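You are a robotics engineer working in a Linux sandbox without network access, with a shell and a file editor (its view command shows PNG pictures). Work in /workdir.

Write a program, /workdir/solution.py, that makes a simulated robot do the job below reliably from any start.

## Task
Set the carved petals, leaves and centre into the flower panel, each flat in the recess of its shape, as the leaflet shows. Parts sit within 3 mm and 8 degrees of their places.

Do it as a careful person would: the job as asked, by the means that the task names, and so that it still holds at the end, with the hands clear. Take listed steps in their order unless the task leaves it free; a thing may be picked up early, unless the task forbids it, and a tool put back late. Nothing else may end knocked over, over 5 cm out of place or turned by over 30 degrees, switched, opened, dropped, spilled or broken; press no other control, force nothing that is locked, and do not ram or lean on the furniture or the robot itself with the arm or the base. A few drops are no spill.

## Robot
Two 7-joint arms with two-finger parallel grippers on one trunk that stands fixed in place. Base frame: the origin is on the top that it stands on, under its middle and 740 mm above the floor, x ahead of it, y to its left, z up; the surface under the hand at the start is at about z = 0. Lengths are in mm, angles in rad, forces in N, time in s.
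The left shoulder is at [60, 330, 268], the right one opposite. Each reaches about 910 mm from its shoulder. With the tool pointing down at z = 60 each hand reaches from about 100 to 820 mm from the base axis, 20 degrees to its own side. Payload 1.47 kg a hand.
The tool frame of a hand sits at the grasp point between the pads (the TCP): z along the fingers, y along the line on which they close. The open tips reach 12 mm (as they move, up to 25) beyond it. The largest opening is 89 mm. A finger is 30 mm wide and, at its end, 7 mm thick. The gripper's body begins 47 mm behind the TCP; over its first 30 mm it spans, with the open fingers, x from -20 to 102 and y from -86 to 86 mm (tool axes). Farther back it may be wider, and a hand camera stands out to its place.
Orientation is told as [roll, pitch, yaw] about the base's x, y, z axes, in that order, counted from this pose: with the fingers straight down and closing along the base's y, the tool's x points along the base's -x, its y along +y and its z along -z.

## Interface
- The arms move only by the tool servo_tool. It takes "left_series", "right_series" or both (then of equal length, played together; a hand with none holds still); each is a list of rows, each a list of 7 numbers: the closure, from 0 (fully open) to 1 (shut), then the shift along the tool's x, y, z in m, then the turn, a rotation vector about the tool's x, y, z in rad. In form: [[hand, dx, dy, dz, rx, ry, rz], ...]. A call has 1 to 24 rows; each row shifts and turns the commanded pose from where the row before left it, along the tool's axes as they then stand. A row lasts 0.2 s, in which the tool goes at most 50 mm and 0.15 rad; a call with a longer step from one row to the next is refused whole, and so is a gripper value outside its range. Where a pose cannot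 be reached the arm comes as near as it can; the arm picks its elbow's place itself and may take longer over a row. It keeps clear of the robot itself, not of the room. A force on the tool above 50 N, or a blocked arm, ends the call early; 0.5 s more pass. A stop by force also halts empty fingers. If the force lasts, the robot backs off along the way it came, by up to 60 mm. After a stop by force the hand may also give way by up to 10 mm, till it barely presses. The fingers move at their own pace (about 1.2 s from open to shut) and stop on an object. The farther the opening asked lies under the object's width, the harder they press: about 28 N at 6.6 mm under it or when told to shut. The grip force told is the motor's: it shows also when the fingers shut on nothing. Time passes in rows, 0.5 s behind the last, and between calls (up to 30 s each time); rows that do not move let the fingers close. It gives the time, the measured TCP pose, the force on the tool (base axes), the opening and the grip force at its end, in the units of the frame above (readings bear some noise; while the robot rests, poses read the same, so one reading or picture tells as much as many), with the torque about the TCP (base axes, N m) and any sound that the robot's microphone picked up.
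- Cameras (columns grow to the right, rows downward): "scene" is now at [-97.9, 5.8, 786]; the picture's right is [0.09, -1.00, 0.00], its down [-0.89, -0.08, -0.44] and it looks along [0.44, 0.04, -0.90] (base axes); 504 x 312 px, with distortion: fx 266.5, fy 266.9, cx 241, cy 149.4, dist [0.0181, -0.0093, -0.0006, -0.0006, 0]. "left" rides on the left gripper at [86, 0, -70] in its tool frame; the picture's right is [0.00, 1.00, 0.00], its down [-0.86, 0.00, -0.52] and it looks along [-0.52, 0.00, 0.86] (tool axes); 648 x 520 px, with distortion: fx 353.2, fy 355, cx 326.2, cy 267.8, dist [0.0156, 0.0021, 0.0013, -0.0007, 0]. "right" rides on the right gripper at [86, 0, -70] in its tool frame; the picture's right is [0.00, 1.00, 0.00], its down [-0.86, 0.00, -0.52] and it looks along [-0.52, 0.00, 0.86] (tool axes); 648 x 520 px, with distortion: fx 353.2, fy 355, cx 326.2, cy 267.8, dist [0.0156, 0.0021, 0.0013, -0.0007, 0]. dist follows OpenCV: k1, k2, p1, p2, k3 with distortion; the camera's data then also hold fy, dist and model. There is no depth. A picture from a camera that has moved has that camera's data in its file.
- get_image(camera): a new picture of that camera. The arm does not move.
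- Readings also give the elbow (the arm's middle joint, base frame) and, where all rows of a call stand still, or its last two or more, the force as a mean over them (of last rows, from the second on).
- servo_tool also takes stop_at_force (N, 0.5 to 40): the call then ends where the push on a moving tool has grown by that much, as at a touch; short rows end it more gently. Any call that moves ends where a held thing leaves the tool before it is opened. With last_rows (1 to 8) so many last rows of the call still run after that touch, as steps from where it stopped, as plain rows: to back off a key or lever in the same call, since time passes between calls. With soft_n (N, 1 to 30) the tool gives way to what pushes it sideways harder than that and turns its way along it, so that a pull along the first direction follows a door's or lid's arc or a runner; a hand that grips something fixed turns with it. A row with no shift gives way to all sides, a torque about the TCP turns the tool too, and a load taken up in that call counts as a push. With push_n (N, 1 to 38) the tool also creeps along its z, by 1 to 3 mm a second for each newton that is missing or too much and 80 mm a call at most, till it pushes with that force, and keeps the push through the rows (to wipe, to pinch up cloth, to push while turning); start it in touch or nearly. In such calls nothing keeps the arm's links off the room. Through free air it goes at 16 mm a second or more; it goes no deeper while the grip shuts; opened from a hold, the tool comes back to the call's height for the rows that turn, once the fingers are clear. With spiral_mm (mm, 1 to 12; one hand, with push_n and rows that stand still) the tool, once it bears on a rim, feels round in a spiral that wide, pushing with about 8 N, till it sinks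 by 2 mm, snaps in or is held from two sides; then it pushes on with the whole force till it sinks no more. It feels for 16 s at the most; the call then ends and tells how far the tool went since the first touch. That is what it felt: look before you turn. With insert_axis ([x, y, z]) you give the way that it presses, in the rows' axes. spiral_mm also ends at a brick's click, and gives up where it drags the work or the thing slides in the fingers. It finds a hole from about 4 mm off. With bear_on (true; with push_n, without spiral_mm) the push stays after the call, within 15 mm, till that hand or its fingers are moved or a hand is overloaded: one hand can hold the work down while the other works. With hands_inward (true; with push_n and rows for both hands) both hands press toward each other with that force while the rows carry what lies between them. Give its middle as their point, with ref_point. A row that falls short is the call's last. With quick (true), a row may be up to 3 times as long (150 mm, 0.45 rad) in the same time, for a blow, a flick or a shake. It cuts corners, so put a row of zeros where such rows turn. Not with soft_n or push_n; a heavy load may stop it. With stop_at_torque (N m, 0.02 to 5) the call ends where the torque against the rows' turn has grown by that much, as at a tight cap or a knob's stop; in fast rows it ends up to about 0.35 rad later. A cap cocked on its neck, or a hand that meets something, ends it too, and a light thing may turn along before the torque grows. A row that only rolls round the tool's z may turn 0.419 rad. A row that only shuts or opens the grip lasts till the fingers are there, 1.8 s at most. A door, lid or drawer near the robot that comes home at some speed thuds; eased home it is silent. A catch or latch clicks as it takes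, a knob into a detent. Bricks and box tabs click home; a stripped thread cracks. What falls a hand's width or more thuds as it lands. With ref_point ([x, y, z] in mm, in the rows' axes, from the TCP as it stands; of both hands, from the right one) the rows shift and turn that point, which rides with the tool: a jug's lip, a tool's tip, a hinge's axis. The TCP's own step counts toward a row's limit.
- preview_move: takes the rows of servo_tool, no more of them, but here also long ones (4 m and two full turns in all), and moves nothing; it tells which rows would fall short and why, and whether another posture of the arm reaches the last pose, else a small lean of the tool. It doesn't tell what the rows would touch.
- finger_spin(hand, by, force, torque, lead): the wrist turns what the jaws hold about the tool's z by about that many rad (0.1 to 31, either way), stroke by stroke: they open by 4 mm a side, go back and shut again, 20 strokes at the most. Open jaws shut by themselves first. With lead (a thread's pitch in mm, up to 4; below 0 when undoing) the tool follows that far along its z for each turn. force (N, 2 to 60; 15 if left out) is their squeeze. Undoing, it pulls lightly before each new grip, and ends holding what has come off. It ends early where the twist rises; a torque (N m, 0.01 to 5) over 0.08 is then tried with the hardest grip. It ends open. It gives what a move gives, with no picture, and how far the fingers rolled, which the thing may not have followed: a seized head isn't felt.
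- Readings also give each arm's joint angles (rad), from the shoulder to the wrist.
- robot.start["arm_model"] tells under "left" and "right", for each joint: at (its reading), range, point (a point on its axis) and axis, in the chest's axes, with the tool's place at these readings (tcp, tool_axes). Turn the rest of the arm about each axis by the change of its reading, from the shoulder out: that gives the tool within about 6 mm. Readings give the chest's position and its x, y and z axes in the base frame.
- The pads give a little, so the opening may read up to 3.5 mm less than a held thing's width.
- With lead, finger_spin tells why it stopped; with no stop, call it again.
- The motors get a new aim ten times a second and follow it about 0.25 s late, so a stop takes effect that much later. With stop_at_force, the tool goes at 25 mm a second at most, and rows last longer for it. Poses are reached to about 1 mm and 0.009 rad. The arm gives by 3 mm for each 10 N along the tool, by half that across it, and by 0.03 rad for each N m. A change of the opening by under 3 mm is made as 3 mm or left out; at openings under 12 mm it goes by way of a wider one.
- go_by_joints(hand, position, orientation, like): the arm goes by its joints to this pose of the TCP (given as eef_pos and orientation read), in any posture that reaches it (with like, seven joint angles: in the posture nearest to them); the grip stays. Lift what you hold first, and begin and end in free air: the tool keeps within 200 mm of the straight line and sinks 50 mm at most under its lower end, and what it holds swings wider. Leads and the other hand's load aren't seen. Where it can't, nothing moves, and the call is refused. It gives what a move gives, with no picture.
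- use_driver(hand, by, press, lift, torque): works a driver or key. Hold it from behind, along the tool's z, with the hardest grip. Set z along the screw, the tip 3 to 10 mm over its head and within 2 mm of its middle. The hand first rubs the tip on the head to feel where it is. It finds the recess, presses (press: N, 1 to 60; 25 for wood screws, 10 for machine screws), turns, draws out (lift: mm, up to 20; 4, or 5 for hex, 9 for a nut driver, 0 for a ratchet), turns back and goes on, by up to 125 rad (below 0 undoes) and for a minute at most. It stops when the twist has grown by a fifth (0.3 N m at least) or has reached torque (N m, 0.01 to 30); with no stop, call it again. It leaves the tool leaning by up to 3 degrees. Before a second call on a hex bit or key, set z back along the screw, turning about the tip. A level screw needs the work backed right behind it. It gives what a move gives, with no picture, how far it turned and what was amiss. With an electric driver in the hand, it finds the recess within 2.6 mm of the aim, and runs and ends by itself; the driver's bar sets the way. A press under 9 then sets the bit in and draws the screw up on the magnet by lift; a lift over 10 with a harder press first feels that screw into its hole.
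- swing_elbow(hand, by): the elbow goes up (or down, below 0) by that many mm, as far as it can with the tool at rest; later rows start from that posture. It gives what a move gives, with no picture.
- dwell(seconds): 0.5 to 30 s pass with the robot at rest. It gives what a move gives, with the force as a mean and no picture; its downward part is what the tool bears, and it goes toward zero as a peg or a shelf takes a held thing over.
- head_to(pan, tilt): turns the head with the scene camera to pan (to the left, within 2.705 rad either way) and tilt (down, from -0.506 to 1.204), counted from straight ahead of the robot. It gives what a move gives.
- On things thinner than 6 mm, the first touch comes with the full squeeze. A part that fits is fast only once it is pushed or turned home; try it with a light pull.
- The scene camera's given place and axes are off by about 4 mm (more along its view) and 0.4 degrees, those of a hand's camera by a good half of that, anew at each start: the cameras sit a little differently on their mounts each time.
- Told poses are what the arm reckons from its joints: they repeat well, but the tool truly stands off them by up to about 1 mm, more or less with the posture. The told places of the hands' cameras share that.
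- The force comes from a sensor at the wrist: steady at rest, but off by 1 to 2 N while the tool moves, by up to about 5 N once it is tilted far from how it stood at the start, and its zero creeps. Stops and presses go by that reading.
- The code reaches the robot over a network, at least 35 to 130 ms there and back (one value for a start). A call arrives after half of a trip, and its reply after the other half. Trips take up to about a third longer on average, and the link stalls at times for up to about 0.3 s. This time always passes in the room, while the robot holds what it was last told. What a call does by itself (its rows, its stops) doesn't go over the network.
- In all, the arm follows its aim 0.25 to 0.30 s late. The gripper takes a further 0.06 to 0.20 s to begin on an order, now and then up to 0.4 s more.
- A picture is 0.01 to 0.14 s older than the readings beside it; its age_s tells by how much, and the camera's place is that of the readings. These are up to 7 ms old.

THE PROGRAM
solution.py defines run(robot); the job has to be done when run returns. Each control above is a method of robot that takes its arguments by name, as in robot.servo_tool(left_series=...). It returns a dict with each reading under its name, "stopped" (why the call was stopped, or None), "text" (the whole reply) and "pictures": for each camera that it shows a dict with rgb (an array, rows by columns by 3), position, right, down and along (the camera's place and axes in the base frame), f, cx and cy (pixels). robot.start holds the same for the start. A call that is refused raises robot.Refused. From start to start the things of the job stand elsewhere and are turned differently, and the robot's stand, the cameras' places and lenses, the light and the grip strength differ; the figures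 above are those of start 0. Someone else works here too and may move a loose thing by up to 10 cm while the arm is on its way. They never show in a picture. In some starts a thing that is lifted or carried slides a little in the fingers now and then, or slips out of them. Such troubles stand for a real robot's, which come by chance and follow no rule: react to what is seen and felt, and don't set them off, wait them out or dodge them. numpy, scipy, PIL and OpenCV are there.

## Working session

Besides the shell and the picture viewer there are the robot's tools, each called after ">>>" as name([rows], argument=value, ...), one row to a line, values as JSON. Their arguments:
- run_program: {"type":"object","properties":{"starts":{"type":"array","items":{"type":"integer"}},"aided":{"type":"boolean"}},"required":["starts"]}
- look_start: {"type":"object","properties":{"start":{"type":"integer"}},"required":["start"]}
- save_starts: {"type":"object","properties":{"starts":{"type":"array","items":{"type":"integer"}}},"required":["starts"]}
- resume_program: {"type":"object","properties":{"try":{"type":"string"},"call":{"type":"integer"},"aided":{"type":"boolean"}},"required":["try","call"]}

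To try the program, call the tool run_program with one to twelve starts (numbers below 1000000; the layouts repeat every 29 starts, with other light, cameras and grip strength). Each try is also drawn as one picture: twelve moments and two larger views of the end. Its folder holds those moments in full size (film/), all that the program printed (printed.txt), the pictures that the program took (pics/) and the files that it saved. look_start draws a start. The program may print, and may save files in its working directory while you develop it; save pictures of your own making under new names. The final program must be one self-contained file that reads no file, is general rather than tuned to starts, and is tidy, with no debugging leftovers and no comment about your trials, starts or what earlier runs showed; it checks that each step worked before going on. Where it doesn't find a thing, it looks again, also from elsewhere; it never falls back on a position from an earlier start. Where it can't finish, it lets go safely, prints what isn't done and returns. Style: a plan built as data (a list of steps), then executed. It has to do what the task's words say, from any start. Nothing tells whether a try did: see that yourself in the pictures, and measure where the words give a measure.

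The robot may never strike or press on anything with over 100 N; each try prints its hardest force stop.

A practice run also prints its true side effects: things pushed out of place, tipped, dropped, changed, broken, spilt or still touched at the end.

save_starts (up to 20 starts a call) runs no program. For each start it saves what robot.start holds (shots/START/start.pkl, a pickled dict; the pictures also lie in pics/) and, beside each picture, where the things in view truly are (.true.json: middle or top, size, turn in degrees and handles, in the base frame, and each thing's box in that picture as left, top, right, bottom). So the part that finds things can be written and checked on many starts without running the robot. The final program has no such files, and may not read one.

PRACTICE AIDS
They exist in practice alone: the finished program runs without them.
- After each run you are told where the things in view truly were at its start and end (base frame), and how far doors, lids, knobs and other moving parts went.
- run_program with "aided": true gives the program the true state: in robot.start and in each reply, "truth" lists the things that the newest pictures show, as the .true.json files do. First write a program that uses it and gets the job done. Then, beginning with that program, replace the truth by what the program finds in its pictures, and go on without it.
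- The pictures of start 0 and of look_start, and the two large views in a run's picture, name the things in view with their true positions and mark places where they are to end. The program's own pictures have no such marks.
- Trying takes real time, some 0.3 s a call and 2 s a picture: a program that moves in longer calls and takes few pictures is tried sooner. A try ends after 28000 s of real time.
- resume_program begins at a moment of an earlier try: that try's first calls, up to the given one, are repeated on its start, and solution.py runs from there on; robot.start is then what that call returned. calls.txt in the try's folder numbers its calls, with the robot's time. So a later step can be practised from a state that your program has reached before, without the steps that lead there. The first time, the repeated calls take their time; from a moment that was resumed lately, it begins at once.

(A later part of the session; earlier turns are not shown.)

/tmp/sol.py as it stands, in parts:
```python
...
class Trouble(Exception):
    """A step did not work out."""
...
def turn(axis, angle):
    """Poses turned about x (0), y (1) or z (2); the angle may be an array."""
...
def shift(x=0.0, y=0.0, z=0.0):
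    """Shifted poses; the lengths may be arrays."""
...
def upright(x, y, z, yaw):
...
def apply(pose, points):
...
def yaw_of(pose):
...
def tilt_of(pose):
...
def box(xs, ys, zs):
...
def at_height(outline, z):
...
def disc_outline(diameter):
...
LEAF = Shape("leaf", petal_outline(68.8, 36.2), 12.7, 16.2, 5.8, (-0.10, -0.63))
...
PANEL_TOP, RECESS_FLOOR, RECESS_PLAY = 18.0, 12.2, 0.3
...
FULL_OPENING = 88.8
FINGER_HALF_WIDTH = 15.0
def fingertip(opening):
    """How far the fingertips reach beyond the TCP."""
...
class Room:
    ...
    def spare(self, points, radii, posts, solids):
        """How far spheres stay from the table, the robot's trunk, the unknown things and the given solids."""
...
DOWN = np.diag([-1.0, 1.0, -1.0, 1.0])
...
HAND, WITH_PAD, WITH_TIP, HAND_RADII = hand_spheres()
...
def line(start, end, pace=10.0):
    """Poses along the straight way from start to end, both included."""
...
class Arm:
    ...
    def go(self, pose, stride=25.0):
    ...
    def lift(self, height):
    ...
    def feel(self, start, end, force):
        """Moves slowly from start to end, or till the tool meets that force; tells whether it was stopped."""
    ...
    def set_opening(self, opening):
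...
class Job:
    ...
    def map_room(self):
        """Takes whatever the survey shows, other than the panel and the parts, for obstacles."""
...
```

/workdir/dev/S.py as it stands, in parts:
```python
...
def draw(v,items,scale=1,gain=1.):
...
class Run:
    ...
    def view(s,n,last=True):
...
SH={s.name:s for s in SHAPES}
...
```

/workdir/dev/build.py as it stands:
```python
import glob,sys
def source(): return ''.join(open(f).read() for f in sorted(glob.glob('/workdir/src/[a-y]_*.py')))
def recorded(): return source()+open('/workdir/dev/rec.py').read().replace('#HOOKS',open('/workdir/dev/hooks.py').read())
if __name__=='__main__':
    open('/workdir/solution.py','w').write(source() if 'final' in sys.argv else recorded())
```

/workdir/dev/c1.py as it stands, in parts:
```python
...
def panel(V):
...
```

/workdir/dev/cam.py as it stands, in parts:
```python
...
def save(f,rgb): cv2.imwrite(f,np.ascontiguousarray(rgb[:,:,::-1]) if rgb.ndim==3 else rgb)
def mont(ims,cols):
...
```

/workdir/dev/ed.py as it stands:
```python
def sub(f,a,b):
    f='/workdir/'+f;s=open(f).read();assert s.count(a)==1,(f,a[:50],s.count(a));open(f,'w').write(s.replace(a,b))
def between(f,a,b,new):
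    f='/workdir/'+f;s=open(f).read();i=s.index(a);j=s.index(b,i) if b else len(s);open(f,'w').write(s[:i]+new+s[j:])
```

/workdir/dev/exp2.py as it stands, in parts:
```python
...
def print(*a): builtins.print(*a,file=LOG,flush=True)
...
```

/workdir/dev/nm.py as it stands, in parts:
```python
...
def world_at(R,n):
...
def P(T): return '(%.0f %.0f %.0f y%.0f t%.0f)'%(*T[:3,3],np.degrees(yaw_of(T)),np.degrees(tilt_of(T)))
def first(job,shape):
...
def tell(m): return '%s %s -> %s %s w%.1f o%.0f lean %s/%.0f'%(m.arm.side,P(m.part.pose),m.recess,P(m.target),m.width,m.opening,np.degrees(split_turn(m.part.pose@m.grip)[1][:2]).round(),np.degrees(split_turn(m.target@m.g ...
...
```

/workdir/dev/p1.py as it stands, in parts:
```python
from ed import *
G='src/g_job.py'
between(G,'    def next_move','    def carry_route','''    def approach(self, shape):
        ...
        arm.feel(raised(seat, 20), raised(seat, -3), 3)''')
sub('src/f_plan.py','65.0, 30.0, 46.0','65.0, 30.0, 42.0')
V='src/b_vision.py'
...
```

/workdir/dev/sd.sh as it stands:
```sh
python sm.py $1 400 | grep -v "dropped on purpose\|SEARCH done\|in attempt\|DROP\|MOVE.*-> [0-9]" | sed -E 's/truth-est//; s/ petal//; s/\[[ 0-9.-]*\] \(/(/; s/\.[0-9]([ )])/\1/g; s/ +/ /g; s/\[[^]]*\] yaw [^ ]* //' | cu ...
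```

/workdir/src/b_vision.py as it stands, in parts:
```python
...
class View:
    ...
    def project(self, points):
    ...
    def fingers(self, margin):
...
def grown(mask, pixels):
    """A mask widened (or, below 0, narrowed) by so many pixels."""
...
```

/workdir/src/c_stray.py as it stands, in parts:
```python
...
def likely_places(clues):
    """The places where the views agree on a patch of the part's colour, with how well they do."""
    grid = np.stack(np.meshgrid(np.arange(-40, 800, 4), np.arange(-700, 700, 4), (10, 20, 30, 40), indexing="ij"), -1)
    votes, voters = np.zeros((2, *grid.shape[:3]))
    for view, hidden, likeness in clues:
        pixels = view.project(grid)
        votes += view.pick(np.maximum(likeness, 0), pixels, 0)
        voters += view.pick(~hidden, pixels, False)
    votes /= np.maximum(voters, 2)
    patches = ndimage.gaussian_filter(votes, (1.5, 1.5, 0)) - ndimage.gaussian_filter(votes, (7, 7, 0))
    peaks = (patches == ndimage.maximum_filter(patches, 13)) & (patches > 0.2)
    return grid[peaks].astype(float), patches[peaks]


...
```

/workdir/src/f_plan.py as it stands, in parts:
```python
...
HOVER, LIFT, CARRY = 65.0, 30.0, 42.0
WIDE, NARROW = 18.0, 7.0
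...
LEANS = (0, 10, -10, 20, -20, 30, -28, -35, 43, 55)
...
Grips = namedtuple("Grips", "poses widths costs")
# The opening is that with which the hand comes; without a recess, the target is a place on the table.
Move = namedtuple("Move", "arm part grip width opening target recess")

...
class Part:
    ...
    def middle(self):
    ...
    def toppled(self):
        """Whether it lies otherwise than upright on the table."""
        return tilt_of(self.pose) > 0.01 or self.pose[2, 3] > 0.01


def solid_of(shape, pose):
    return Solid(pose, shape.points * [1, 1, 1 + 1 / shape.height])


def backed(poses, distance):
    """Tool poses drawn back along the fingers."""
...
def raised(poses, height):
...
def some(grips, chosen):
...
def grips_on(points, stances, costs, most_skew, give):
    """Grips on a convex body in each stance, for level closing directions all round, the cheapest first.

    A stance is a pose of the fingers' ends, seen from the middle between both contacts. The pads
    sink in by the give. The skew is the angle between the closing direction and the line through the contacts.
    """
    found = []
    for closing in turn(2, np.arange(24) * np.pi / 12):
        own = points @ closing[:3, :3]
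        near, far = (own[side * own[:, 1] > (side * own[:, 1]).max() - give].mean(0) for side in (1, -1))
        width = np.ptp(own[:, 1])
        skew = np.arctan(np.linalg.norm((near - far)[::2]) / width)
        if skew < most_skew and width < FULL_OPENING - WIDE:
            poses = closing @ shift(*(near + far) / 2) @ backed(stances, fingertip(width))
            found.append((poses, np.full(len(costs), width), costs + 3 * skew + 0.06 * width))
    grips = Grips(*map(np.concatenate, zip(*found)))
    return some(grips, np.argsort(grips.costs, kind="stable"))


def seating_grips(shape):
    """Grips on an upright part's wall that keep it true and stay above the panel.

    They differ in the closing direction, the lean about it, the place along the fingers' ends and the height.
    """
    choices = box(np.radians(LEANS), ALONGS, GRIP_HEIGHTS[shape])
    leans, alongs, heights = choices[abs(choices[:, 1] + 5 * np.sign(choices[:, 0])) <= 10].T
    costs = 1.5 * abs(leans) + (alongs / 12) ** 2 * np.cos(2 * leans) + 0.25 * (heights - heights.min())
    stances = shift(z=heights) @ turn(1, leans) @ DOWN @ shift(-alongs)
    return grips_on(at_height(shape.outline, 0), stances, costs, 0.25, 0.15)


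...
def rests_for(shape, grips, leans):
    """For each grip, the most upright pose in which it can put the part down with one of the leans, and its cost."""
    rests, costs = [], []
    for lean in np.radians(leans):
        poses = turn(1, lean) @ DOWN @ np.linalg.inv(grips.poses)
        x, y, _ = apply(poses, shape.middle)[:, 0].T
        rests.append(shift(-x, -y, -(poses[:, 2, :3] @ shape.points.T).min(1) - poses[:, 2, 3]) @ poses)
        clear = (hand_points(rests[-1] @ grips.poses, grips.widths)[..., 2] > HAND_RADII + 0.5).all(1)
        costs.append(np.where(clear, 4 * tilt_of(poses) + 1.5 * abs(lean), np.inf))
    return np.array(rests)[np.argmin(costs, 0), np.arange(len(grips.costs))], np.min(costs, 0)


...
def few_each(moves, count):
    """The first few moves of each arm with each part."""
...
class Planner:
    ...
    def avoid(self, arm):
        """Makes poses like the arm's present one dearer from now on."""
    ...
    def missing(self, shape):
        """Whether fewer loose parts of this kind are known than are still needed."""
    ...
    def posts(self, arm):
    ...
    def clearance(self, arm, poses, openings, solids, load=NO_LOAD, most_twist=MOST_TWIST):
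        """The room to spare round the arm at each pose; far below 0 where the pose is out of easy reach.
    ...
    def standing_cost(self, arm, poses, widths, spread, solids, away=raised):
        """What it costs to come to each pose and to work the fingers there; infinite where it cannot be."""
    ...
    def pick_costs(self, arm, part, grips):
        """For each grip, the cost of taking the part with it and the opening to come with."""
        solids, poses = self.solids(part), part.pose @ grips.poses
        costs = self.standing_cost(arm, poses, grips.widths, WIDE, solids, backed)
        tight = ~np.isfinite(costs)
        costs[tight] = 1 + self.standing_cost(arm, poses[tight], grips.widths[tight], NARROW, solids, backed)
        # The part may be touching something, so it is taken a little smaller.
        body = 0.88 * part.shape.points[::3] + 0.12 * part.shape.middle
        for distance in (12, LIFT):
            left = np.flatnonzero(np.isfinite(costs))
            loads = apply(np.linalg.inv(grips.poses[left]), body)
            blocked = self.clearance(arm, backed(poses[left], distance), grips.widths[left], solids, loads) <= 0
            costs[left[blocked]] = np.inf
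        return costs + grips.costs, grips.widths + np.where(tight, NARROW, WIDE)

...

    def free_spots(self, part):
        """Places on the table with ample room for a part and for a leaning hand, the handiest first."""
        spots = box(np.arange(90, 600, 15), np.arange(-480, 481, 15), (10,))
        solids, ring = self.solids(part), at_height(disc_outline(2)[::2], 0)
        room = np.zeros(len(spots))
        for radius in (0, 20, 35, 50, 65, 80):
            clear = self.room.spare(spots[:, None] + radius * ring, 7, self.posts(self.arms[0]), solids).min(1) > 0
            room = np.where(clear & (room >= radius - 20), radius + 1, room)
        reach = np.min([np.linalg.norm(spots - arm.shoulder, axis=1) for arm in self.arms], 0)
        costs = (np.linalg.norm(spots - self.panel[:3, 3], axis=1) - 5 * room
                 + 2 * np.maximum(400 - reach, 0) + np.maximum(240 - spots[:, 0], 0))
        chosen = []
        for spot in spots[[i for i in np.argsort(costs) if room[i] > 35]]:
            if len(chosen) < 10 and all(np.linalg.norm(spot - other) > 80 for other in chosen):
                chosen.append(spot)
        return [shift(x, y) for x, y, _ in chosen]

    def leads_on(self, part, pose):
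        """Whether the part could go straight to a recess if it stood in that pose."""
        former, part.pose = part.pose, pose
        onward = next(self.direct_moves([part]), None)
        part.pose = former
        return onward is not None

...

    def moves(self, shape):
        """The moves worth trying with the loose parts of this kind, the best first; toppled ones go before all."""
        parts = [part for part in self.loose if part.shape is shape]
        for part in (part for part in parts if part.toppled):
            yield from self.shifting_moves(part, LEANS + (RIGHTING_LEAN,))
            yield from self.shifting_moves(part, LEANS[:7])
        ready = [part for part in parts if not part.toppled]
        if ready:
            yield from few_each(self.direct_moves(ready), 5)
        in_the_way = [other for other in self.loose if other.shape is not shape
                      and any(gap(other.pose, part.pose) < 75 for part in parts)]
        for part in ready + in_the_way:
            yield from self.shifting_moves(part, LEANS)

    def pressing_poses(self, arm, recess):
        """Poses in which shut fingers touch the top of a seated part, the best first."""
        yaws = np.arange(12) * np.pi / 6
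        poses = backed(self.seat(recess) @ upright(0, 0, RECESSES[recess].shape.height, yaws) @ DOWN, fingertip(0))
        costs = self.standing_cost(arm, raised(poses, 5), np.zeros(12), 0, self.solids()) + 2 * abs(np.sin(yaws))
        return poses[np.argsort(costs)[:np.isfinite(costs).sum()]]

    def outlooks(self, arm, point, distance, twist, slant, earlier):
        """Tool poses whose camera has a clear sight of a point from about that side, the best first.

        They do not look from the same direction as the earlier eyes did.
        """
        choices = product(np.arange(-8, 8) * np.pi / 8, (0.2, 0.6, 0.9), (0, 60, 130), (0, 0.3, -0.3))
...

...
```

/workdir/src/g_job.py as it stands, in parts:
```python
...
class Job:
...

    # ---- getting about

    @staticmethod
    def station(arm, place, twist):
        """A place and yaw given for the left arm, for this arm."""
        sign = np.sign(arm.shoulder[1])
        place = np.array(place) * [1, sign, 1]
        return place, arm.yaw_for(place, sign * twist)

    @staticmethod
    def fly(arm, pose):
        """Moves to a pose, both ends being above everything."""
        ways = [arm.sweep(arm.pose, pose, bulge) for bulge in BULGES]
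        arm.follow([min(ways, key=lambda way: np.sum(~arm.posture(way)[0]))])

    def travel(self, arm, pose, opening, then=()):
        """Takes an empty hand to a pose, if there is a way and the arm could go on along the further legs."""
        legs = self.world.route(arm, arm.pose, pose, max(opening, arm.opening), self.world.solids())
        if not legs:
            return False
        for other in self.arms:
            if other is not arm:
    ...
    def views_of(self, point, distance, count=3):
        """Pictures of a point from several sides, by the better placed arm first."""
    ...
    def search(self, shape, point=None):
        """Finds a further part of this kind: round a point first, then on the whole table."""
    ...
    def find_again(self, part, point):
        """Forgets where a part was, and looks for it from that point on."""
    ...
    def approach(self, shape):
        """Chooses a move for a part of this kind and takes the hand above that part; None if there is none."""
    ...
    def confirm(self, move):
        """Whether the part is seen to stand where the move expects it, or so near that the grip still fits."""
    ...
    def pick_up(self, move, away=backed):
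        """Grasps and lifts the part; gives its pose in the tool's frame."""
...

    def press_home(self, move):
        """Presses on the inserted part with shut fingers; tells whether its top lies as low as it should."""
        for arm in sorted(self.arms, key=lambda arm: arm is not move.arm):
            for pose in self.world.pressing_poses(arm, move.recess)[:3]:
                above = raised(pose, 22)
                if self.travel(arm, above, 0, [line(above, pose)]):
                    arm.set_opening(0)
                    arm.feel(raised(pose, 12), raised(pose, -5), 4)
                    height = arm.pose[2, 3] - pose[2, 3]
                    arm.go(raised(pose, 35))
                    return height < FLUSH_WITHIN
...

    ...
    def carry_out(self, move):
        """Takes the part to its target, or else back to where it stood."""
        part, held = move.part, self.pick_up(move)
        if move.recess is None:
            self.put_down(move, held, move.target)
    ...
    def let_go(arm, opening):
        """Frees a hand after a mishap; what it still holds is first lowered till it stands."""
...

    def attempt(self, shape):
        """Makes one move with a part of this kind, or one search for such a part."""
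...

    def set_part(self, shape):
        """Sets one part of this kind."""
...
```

View /workdir/runs/024_start47/film.png

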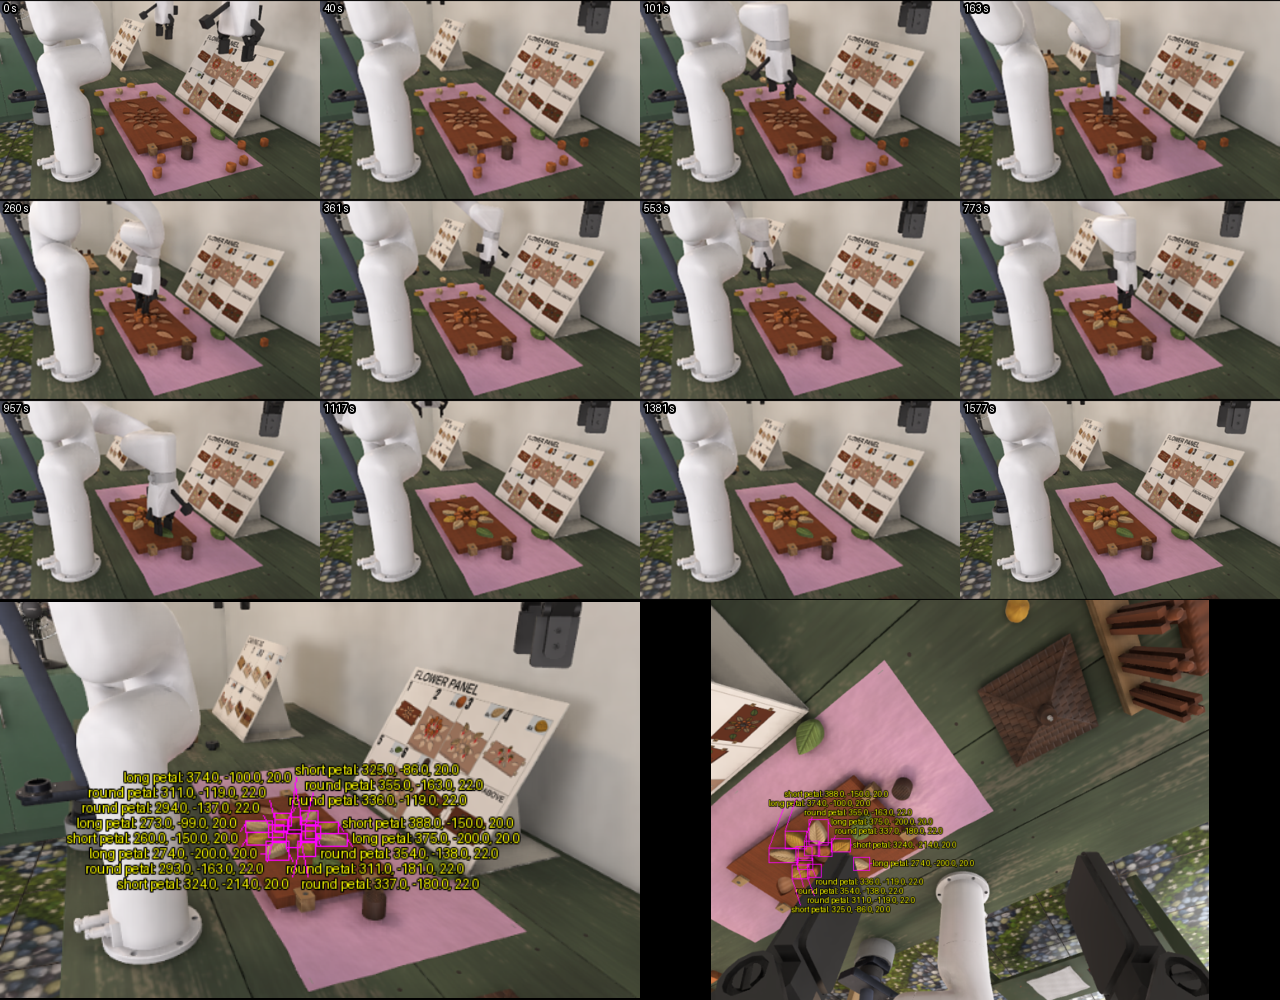

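```bash
cd /workdir/dev; export OMP_NUM_THREADS=1 OPENBLAS_NUM_THREADS=1; cat > b15.py <<'E'
from nm import *
R=Run('024_start47');n=[n for n in R.notes if n['kind']=='nomove'][0];job=world_at(R,n);w=job.world
sv=[x for x in R.notes if x['kind']=='survey'][0];print([P(p) for s,p in sv['loose'] if s=='leaf'])
F=w.room.filled;H=(F*np.arange(1,36)).max(2)*8
xs=np.arange(192)*5-120;ys=np.arange(361)*5-900
print('    ',' '.join('%4d'%y for y in ys[(ys>=-380)&(ys<=-260)][::2]))
for i in np.flatnonzero((xs>=500)&(xs<=600))[::2]: print(xs[i],' ',' '.join('%4d'%h for h in H[i,(ys>=-380)&(ys<=-260)][::2]))
ks=[k for k in R.looks if 534<=k<=560];ims=[]
for k in ks[:4]:
    v=R.view(k);im=draw(v,[(LEAF,upright(499.7,-322.9,0,np.radians(91.5)))])
    for i,j in zip(*np.nonzero(F[...,0]&~grown(F[...,0],-1))):
        u=v.project(np.array([xs[i],ys[j],4.]))
        if abs(u).max()<2000: cv2.circle(im,tuple(int(x) for x in u),1,(255,0,0),-1)
    ims.append(cv2.resize(im,None,fx=.8,fy=.8))
save('o.png',mont(ims,2))
E
python b15.py
```

```text
['(502 -323 0 y94 t0)', '(186 -23 0 y-43 t0)']
     -380 -370 -360 -350 -340 -330 -320 -310 -300 -290 -280 -270 -260
500      0    0    0    0    0    0    0    0    0    0    0    0    0
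510      0    0    0    0    0    0    0    0    0    0    0    0    0
520      0    0    0    0    0    0    0    0    0    0    0    0    0
530      0    0    0    0    0    0    0    0    0    0    0    0    0
540      0    0    0    0    0    0  280  280  280  280  280  280  280
550      0    0  280  280  280  280  280  280  280  280  280  280  280
560      0    0  280  280  280  280  280  280  280  280  280  280  280
570      0    0  280  280  280  280  280  280  280  280  280  280  280
580      0    0  280  280  280  280  280  280  280  280  280  280  280
590      0    0  280  280  280  280  280  280  280  280  280  280  280
600      0    0  280  280  280  280  280  280  280  280  280  280  280
```

View /workdir/dev/o.png

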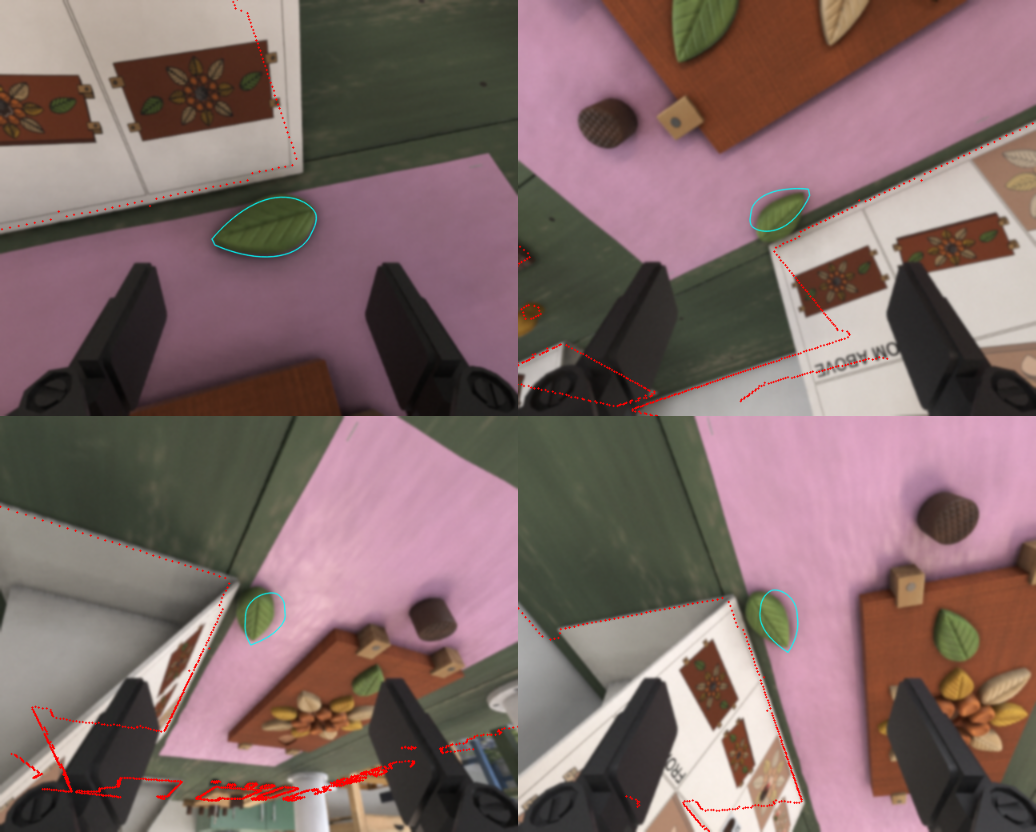

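```bash
cd /workdir/dev; export OMP_NUM_THREADS=1 OPENBLAS_NUM_THREADS=1; grep -A3 -E "MOVE.* w(4[0-9]|[56][0-9])\." ../runs/0{19,2}*/log.txt | grep -v "seen\|hold" | sed -E 's/.*runs.//; s/.log.txt//; s/twist.*//; s/truth.*//' | cut -c1-140 | head -40; cat > b15.py <<'E'
from nm import *
R=Run('024_start47');n=[n for n in R.notes if n['kind']=='nomove'][0];job=world_at(R,n);w=job.world
sv=[x for x in R.notes if x['kind']=='survey'][0]
ks=sorted(R.looks);job.views=[R.view(k) for k in ks[:18]];job.known=[apply(p,SH[s].points) for s,p in sv['loose']]
xs=np.arange(192)*5-120;ys=np.arange(361)*5-900
def tell_():
    t=time.time();job.map_room();F=w.room.filled;H=(F*np.arange(1,36)).max(2)*8
    for i in np.flatnonzero((xs>=540)&(xs<=600))[::2]: print(xs[i],' ',' '.join('%4d'%h for h in H[i,(ys>=-380)&(ys<=-160)][::2]))
    print(time.time()-t)
    for pose in (upright(499.7,-322.9,0,np.radians(91.5)),upright(509.3,-326.1,0,np.radians(108.4))):
        [p for p in w.loose if p.shape is LEAF][0].pose=pose;i,m=first(job,LEAF);print(m and tell(m))
tell_();job.views+=[R.view(k) for k in ks if k>534][:6];tell_()
E
python b15.py
```

```text
019_start4:#247 t416 MOVE right long petal (438.7 -13.8 0.0 y-87.1 t0.0) -> (159.4 -75.3 0.0 y-90.0 t0.0) w56.7 o75 lean [ 0. 10.] 
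019_start4-   done 
--
019_start6:#346 t591 MOVE left leaf (389.6 177.5 0.0 y-2.0 t0.0) -> 16 w68.8 o87 lean [0. 0.] 
019_start6-   in t606 [0.5 -0.3 0.1 | 0.2 -0.4 0.3] 
--
019_start6:#363 t618 MOVE right leaf (449.7 -290.6 0.0 y-169.3 t0.0) -> 17 w68.8 o87 lean [0. 0.] 
019_start6-  #374 t636  ['the right tool went since the first touch: [-1.1, 0.2, -5.2]']
--
021_start4:#272 t444 MOVE left long petal (440.1 -14.0 0.0 y-87.3 t0.0) -> (159.4 -75.4 0.0 y0.0 t0.0) w56.7 o75 lean [0. 0.]/0 
021_start4-#284 t463 MOVE left long petal (159.4 -75.4 0.0 y0.0 t0.0) -> 8 w32.2 o50 lean [0. 0.]/0 
--
021_start5:#478 t785 MOVE left leaf (351.2 369.4 17.7 y41.7 t152.5) -> (477.1 180.4 19.6 y131.7 t55.0) w60.8 o79 lean [ -1. -32.]/65 
021_start5-  #481 t790 stopped in row 1 (left hand): the held thing left the tool; the commanded pose is now the measured one []
021_start5-  #481 TROUBLE in pick_up a part slipped out of the left hand
021_start5-  #481 TROUBLE in carry_out a part slipped out of the left hand
--
021_start5:#506 t829 MOVE left leaf (351.2 374.3 -0.1 y58.5 t18.6) -> (158.6 -36.3 1.8 y-74.9 t5.0) w66.7 o85 lean [ 2. -4.]/20 
021_start5-  #509 TROUBLE in pick_up the fingers did not close on the leaf
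021_start5-  #509 TROUBLE in carry_out the fingers did not close on the leaf
021_start5-   STRAY 3 [356. 380.  20.] (356.6 380.6 1.3 y45.6 t11.0) q 0.60 
--
021_start7:#443 t746 MOVE right short petal (137.7 205.4 0.0 y47.4 t0.0) -> (159.2 -36.0 0.0 y150.0 t0.0) w42.6 o61 lean [  0. -10.]/-10 
021_start7-#457 t773 MOVE left short petal (159.2 -36.0 0.0 y150.0 t0.0) -> 14 w32.2 o50 lean [0. 0.]/0 
--
023_start12:#640 t1196 MOVE right long petal (369.0 217.1 14.8 y9.1 t90.4) -> (466.3 356.6 7.6 y14.2 t26.9) w56.9 o75 lean [0. 0.]/65 
023_start12-  #643 t1201 stopped in row 1 (right hand): the held thing left the tool; the commanded pose is now the measured one []
023_start12-  #643 TROUBLE in pick_up a part slipped out of the right hand
023_start12-  #643 TROUBLE in carry_out a part slipped out of the right hand
--
023_start12:#668 t1246 MOVE left long petal (365.6 217.8 15.2 y3.1 t91.2) -> (371.7 -298.6 6.8 y-108.1 t26.4) w56.3 o74 lean [-0. -0.]/65 
023_start12-   STRAY 3 [ 372. -292.   20.] (371.6 -296.7 0.2 y-111.0 t1.0) q 0.97 
023_start12-   SEARCH done [ 375. -300.   18.] (17s)
023_start12-#702 t1310 MOVE right long petal (371.6 -296.8 0.0 y-111.0 t0.0) -> 10 w32.2 o50 lean [0. 0.]/0 
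--
023_start12:#960 t1742 MOVE left leaf (355.1 159.9 34.7 y-81.8 t90.6) -> (468.0 254.1 12.2 y-41.4 t22.5) w67.7 o86 lean [ -0. -20.]/65 
023_start12-   STRAY 3 [456. 260.  20.] (463.9 252.5 0.2 y-47.5 t1.5) q 0.93 
023_start12-   SEARCH done [465. 255.  18.] (14s)
023_start12-#993 t1803 MOVE left leaf (463.8 252.3 0.0 y-47.5 t0.0) -> 17 w36.2 o54 lean [0. 0.]/0 
--
540      0    0    0    0    0    0    0  280  280  280  280  280  280  280  280  240  248  264  280    0  280  280  280
550      0    0    0    0  280  280  280  280  280  280  280  280  280  280  280  280  280  280  280  280  280  280  280
560      0    0  280  280  280  280  280  280  280  280  280  280  280  280  280  280  280  280  280  280  280  280  280
570      0    0  280  280  280  280  280  280  280  280  280  280  280  280  280  280  280  280  280  280  280  280  280
580      0    0  280  280  280  280  280  280  280  280  280  280  280  280  280  280  280  280  280  280  280  280  280
590      0    0  280  280  280  280  280  280  280  280  280  280  280  280  280  280  280  280  280  280  280  280  280
600      0    0  280  280  280  280  280  280  280  280  280  280  280  280  280  280  280  280  280  280  280  280  280
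3.4279370307922363
left (500 -323 0 y92 t0) -> 16 (313 -16 12 y114 t0) w66.7 o85 lean [-0. 55.]/55
None
540      0    0    0    0    0    0    0   24   24   24   24  280  280  280  280  240  248  264  280    0  280  280  280
550      0    0    0    0   56   56   56   56   56   56  280  280  280  280  280  280  280  280  280  280  280  280  280
560      0    0   48   72   88  208  240  240  240  240  280  280  280  280  280  280  280  280  280  280  280  280  280
570      0    0   72   80  184  248  280  280  280  280  280  280  280  280  280  280  280  280  280  280  280  280  280
580      0    0  280  280  200  280  280  280  280  280  280  280  280  280  280  280  280  280  280  280  280  280  280
590      0    0  280  280  280  280  280  280  280  280  280  280  280  280  280  280  280  280  280  280  280  280  280
600      0    0  280  280  280  280  280  280  280  280  280  280  280  280  280  280  280  280  280  280  280  280  280
3.966064691543579
right (500 -323 0 y92 t0) -> 16 (313 -16 12 y114 t0) w36.2 o43 lean [-0. 43.]/43
None
```

```bash
cd /workdir/dev; grep -E "MOVE|seen|hold| in t|NOT IN" ../runs/024_start43/log.txt | sed -E 's/truth-est//; s/ petal//; s/j3.*//; s/^#[0-9]+ t[0-9]+ MOVE/\n/; s/tilt 0//; s/ +/ /g; s/0\.0 //g; s/t0.0//' | tr -d '\n' | sed -E 's/ (right|left) /\n\1 /g' | cut -c1-215 | head -14
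```

```text
left round (344.4 -275.0 y8.2 ) -> 0 w23.0 o41 lean [0. 0.]/0 twist -0.85  seen a1.00 [ 0.5 -0.3 -0.3] yaw -0.9  hold a1.00 [1.0 -0.2 | --1.6] w 22.9 [-0. 0.2 -0.5] yaw 0.9  in t145 [0.1 0.5 -0.2 | --0.1 -0.0] SPIRA
right round (414.7 -366.9 y104.3 ) -> 1 w26.5 o44 lean [0. 0.]/0 twist -0.40  seen a1.00 [-1.6 -0.1 -0.3] yaw -0.2  hold a1.00 [-0.9 0.8 -| --1.1] w 26.4 [-0.7 -0.9 0.4] yaw -1.3  in t186 [2.9 -0.1 -0.6 | 2.2 -0.7 0
right round (353.9 -344.2 y97.0 ) -> 2 w26.5 o44 lean [0. 0.]/0 twist -0.26  seen a1.00 [-1.9 -0.6 -0.3] yaw 0.8  hold a1.00 [-1.0 0.9 -| --1.7] w 26.4 [-0.7 -0.3 -0.1] yaw -0.9  in t227 [2.1 0.5 -1.1 | 1.6 -2.0 1.0
left round (265.6 -319.2 y140.5 ) -> 3 w26.5 o44 lean [0. 0.]/0 twist 0.73  seen a1.00 [ 0.6 -0.2 -0.3] yaw 0.9  hold a1.00 [0.5 0.6 -| --0.6] w 26.4 [-0.5 -0.4 0.6] yaw 1.5  in t264 [0.3 0.4 -0.4 | -0.1 0.0] 
left round (209.4 50.3 y-77.6 ) -> 4 w26.2 o44 lean [0. 0.]/0 twist -0.58  seen a1.00 [ 0.6 0.6 -0.3] yaw 1.7  hold a1.00 [1.9 0.1 | --0.6] w 25.5 [-0.8 -0.5 0.1] yaw 1.1  in t298 [0.5 -0.5 | -1.6 -0.3 -0.0] SPIRAL
right round (510.6 -334.8 y-56.9 ) -> 5 w26.5 o44 lean [0. 0.]/0 twist -0.54  seen a0.98 [-1.1 0.7 -0.3] yaw -0.1  hold a1.00 [-0.3 0.5 -| --1.2] w 26.4 [-0.8 0.3 -0.7] yaw 1.1  in t350 [1.7 -0.1 -0.9 | 0.5 2.8] SPI
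right round (551.6 -255.9 y116.1 ) -> 6 w26.5 o44 lean [0. 0.]/0 twist 3.05 
right round (550.5 -259.0 y114.4 ) -> 6 w26.2 o44 lean [0. 0.]/0 twist 2.69  seen a1.00 [ 0.2 3. -0.3] yaw -0.7  hold a1.00 [1.3 0.2 | -1.9] w 26.0 [-0.7 1.5 -0.4] yaw 1.2  in t396 [1.0 0.1 -0.2 | -0.3 --0.0] 
left round (499.6 -168.6 y-116.4 ) -> (135.0 -15.0 y-56.4 t0.0) w23.0 o41 lean [ 0. -10.]/-10 twist 1.41  seen a1.00 [ 0.3 -0.4 -0.3] yaw -1.5 
left round (135.0 -15.0 y-56.4 ) -> 7 w26.5 o44 lean [-0. 43.]/43 twist 2.47  seen a0.91 [ 0.8 0.3 -0.3] yaw -0.4  hold a1.00 [0.9 0.3 -| --0.4] w 26.4 [1. 0.3 0.4] yaw - in t455 [0.3 0.2 -0.2 | 0.3 --0.3] 
left long (361.3 271.5 y-30.2 ) -> 11 w32.2 o50 lean [0. 0.]/0 twist 0.07  seen a1.00 [ 1.2 0.1 -0.1] yaw -0.7  hold a1.00 [1.1 -0.6 | -0.1] w 31.9 [-0.6 0.5 0.3] yaw -0.6  in t482 [-0.1 -0.4 | -0.1 -0.3 -0.1] 
left long (541.6 361.2 y136.8 ) -> 9 w32.2 o50 lean [0. 0.]/0 twist 1.03  seen a1.00 [ 0.4 -0.4 -0.1] yaw 0.5  hold a0.97 [0.6 -0.3 | -0.0] w 31.9 [ 0.3 0.4 -0.1] yaw -0.5  in t512 [1.1 -0.1 -0.2 | 0.1 -0.8 -0.1] SP
left long (353.7 357.1 y-100.7 ) -> 8 w32.2 o50 lean [0. 0.]/0 twist -1.43  seen a0.99 [ 1. 0.1 -0.1] yaw  hold a0.97 [-0.1 0.6 | --0.3] w 31.9 [0.7 0.3 0.1] yaw -0.3  in t542 [0.4 -0.2 -0.2 | -0.1 0.1] 
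```

```bash
cd /workdir/dev; export OMP_NUM_THREADS=1 OPENBLAS_NUM_THREADS=1; cat > e_.py <<'E'
from ed import *
sub('src/c_stray.py','np.arange(-40, 800, 4), np.arange(-700, 700, 4)','np.arange(0, 760, 4), np.arange(-700, 700, 4)')
between('src/f_plan.py','''    found = []
    for closing''','def seating_grips','''    found = []
    for closing in turn(2, np.arange(24) * np.pi / 12):
        own = points @ closing[:3, :3]
        near, far = (own[side * own[:, 1] > (side * own[:, 1]).max() - give].mean(0) for side in (1, -1))
        width = np.ptp(own[:, 1])
        skew = np.arctan(np.linalg.norm((near - far)[::2]) / width)
        if skew < most_skew and width < FULL_OPENING - WIDE:
            poses = closing @ shift(*(near + far) / 2) @ backed(stances, fingertip(width))
            # A long part squirts out from between the pads unless its tips are met squarely.
            firm = (width < 45) | (skew < 0.15) & (tilt_of(stances @ DOWN) < 0.55)
            found.append(some(Grips(poses, np.full(len(costs), width), costs + 3 * skew + 0.06 * width), firm))
    grips = Grips(*map(np.concatenate, zip(*found)))
    return some(grips, np.argsort(grips.costs, kind="stable"))


''')
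sub('src/f_plan.py','''        return tilt_of(self.pose) > 0.01 or self.pose[2, 3] > 0.01
''','''        return tilt_of(self.pose) > 0.01 or self.pose[2, 3] > 0.01

    def load(self, grips):
        """Its points in the tool's frame; it may be touching something, so it is taken a little smaller."""
        return apply(np.linalg.inv(grips), 0.88 * self.shape.points[::3] + 0.12 * self.shape.middle)
''')
sub('src/f_plan.py','''        # The part may be touching something, so it is taken a little smaller.
        body = 0.88 * part.shape.points[::3] + 0.12 * part.shape.middle
''','')
sub('src/f_plan.py','''            loads = apply(np.linalg.inv(grips.poses[left]), body)
''','''            loads = part.load(grips.poses[left])
''')
between('src/f_plan.py','    def free_spots','    def leads_on','''    def handiest(self, spots, part):
        """Those of the spots on the table that have ample room for a part and for a leaning hand, the best first."""
        solids, ring = self.solids(part), at_height(disc_outline(2)[::2], 0)
        room = np.zeros(len(spots))
        for radius in (0, 20, 35, 50, 65, 80):
            clear = self.room.spare(spots[:, None] + radius * ring, 7, self.posts(self.arms[0]), solids).min(1) > 0
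            room = np.where(clear & (room >= radius - 20), radius + 1, room)
        reach = np.min([np.linalg.norm(spots - arm.shoulder, axis=1) for arm in self.arms], 0)
        costs = (np.linalg.norm(spots - self.panel[:3, 3], axis=1) - 5 * room
                 + 2 * np.maximum(400 - reach, 0) + np.maximum(240 - spots[:, 0], 0))
        return spots[[i for i in np.argsort(costs) if room[i] > 35]]

    def free_spots(self, part):
        """Some places to put a part down, well apart from each other."""
        chosen = []
        for spot in self.handiest(box(np.arange(90, 600, 15), np.arange(-480, 481, 15), (10,)), part):
            if len(chosen) < 10 and all(np.linalg.norm(spot - other) > 80 for other in chosen):
                chosen.append(spot)
        return [shift(x, y) for x, y, _ in chosen]

''')
sub('src/f_plan.py','''    def moves(self, shape):''','''    def touching_poses(self, arm, shape, pose):
        """Tool poses in which shut fingers touch the top of a part, the best first."""
        points = apply(pose, shape.points)
        summit = points[points[:, 2] > points[:, 2].max() - 1].mean(0)
        yaws, leans = np.array(list(product(np.arange(12) * np.pi / 6, np.radians(LEANS)))).T
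        poses = (upright(*summit, yaw_of(pose) + yaws) @ turn(1, leans) @ DOWN
                 @ shift(FINGER_HALF_WIDTH * np.sign(leans), 0, -fingertip(0)))
        costs = (self.standing_cost(arm, raised(poses, 5), np.zeros(len(poses)), 0, self.solids())
                 + 2 * abs(np.sin(yaws)) + 3 * abs(leans) + 2 * (leans != 0))
        return poses[np.argsort(costs)[:np.isfinite(costs).sum()]]

    def dragging_moves(self, part):
        """Moves that drag a part along the table, with shut fingers on its top, to where it has more room."""
        start = part.middle[:2]
        spots = at_height(start + np.concatenate([disc_outline(2 * way)[::2] for way in (45, 70, 100)]), 10)
        touches = [(arm, pose) for arm in self.arms for pose in self.touching_poses(arm, part.shape, part.pose)[:8]]
        for spot, (arm, pose) in product(self.handiest(spots, part), touches):
            step, grip = shift(*spot[:2] - start), np.linalg.inv(part.pose) @ pose
            if self.clearance(arm, line(pose, step @ pose)[1:], 0, self.solids(part), part.load(grip)).min() > 0:
                yield Move(arm, part, grip, 0.0, 0.0, step @ part.pose, None)

    def moves(self, shape):''')
between('src/f_plan.py','''
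    def pressing_poses''','''
    def outlooks''','''        for part in (part for part in parts if part.middle[2] < PANEL_TOP):
            yield from few_each(self.dragging_moves(part), 8)
''')
sub('src/f_plan.py','''# The opening is that with which the hand comes; without a recess, the target is a place on the table.
''','''# The opening is that with which the hand comes. Without a recess, the target is a place on the table;
# without a width, the part is dragged there.
''')
sub('src/g_job.py','self.world.pressing_poses(arm, move.recess)[:3]','self.world.touching_poses(arm, move.part.shape, move.target)[:4]')
sub('src/g_job.py','''                    arm.set_opening(0)
                    arm.feel(raised(pose, 12), raised(pose, -5), 4)
                    height = arm.pose[2, 3] - pose[2, 3]
''','''                    height = self.touch(arm, pose)
''')
sub('src/g_job.py','''    def press_home(''','''    @staticmethod
    def touch(arm, pose):
        """Lowers shut fingers till they press lightly; gives how far above the pose that is."""
        arm.set_opening(0)
        arm.feel(raised(pose, 12), raised(pose, -5), 4)
        return arm.pose[2, 3] - pose[2, 3]

    def drag(self, move):
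        """Slides a part along the table under the shut fingers."""
        arm, pose = move.arm, move.part.pose @ move.grip
        arm.go(backed(pose, 24))
        arm.go(raised(pose, 12))
        self.touch(arm, pose)
        start = raised(arm.pose, -1)
        arm.feel(start, move.target @ np.linalg.inv(move.part.pose) @ start, 15)
        arm.lift(LIFT)
        move.part.pose = move.target

    def press_home(''')
sub('src/g_job.py','''        part, held = move.part, self.pick_up(move)
''','''        if not move.width:
            return self.drag(move)
        part, held = move.part, self.pick_up(move)
''')
between('src/g_job.py','    def attempt(','    def set_part','''    def look_further(self, shape):
        """Looks for a missing part of this kind, or else for more room round the known ones."""
        if self.world.missing(shape):
            return self.search(shape)
        for part in [part for part in self.world.loose if part.shape is shape]:
            self.views += self.views_of(part.middle, 220, 6)
            self.map_room()
            self.find_again(part, part.middle)
        raise Trouble(f"there is no way to take a {shape.name}")

    def attempt(self, shape):
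        """Makes one move with a part of this kind, or looks about if there is none."""
        move = self.approach(shape)
        if move is None:
            return self.look_further(shape)
        # After a rough move, the part has to be looked at anew.
        rough = move.part.toppled or not move.width
        if rough or self.confirm(move):
            try:
                self.carry_out(move)
            except Trouble:
                point = (move.arm.pose @ np.linalg.inv(move.grip))[:3, 3]
                self.world.avoid(move.arm)
                self.let_go(move.arm, move.opening)
                self.find_again(move.part, point)
            else:
                if rough:
                    self.find_again(move.part, move.part.middle)

''')
E
python e_.py; cat > b15.py <<'E'
from nm import *
R=Run('024_start47');n=[n for n in R.notes if n['kind']=='nomove'][0];job=world_at(R,n);w=job.world
for pose in (upright(499.7,-322.9,0,np.radians(91.5)),upright(509.3,-326.1,0,np.radians(108.4)),upright(516,-200,0,np.radians(90)),upright(140,-330,0,0)):
    t=time.time();[p for p in w.loose if p.shape is LEAF][0].pose=pose;i,m=first(job,LEAF);print(i,m and tell(m),time.time()-t)
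E
python b15.py
```

```text
0 right (500 -323 0 y92 t0) -> None (331 136 6 y-103 t10) w38.0 o45 lean [  0. -20.]/-10 2.04618239402771
0 right (509 -326 0 y108 t0) -> None (471 -418 0 y108 t0) w0.0 o0 lean [  0. -28.]/-28 1.2754223346710205
0 left (516 -200 0 y90 t0) -> None (330 135 0 y-120 t0) w68.8 o87 lean [  0. -10.]/-10 1.5559742450714111
None None 1.07126784324646
```

```bash
cd /workdir/dev; export OMP_NUM_THREADS=1 OPENBLAS_NUM_THREADS=1; python - <<'E'
from ed import *
sub('src/f_plan.py','> HAND_RADII + 0.5).all(1)','> HAND_RADII).all(1)')
E
cat > b16.py <<'E'
from nm import *
R=Run('024_start41');n=[n for n in R.notes if n['kind']=='survey'][0];job=world_at(R,n);w=job.world
sh=SH[sys.argv[1]];rng=np.random.default_rng(0);sgn=int(sys.argv[2])
for r in (80,90,100,115,130):
  row=''
  for a in np.radians(np.arange(-120,121,20)):
    pose=upright(60+r*np.cos(a),sgn*(330+r*np.sin(a)),0,rng.uniform(0,6.3));w.loose=[Part(sh,pose)]
    pts=apply(pose,sh.points)
    if np.hypot(pts[:,0]-60,pts[:,1]-sgn*330).min()<62: row+=' .';continue
    i,m=first(job,sh);row+=' '+('X' if m is None else m.arm.side[0].upper() if m.recess is not None else 'd' if not m.width else m.arm.side[0])
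  print(sh.name,r,row,flush=True)
E
(python b16.py 'round petal' -1 > /tmp/a & python b16.py leaf 1 > /tmp/b; wait); cat /tmp/a /tmp/b
```

```text
round petal 80  X r r r r r r r X r r r X
round petal 90  X R R R R L R R R R R R r
round petal 100  r R R R R R R R R R R R r
round petal 115  R R R R R R R R R R R R R
round petal 130  R R R R R R R R L R R R R
leaf 80  . . X . . . . X . . . X .
leaf 90  X . d . l l . . . . . l .
leaf 100  X X d r r L l l L d d X X
leaf 115  l d L L L L L l L L d X X
leaf 130  l L L L L L L L L L L L X
```

```bash
cd /workdir/dev; python build.py
```

```text
(no output)
```

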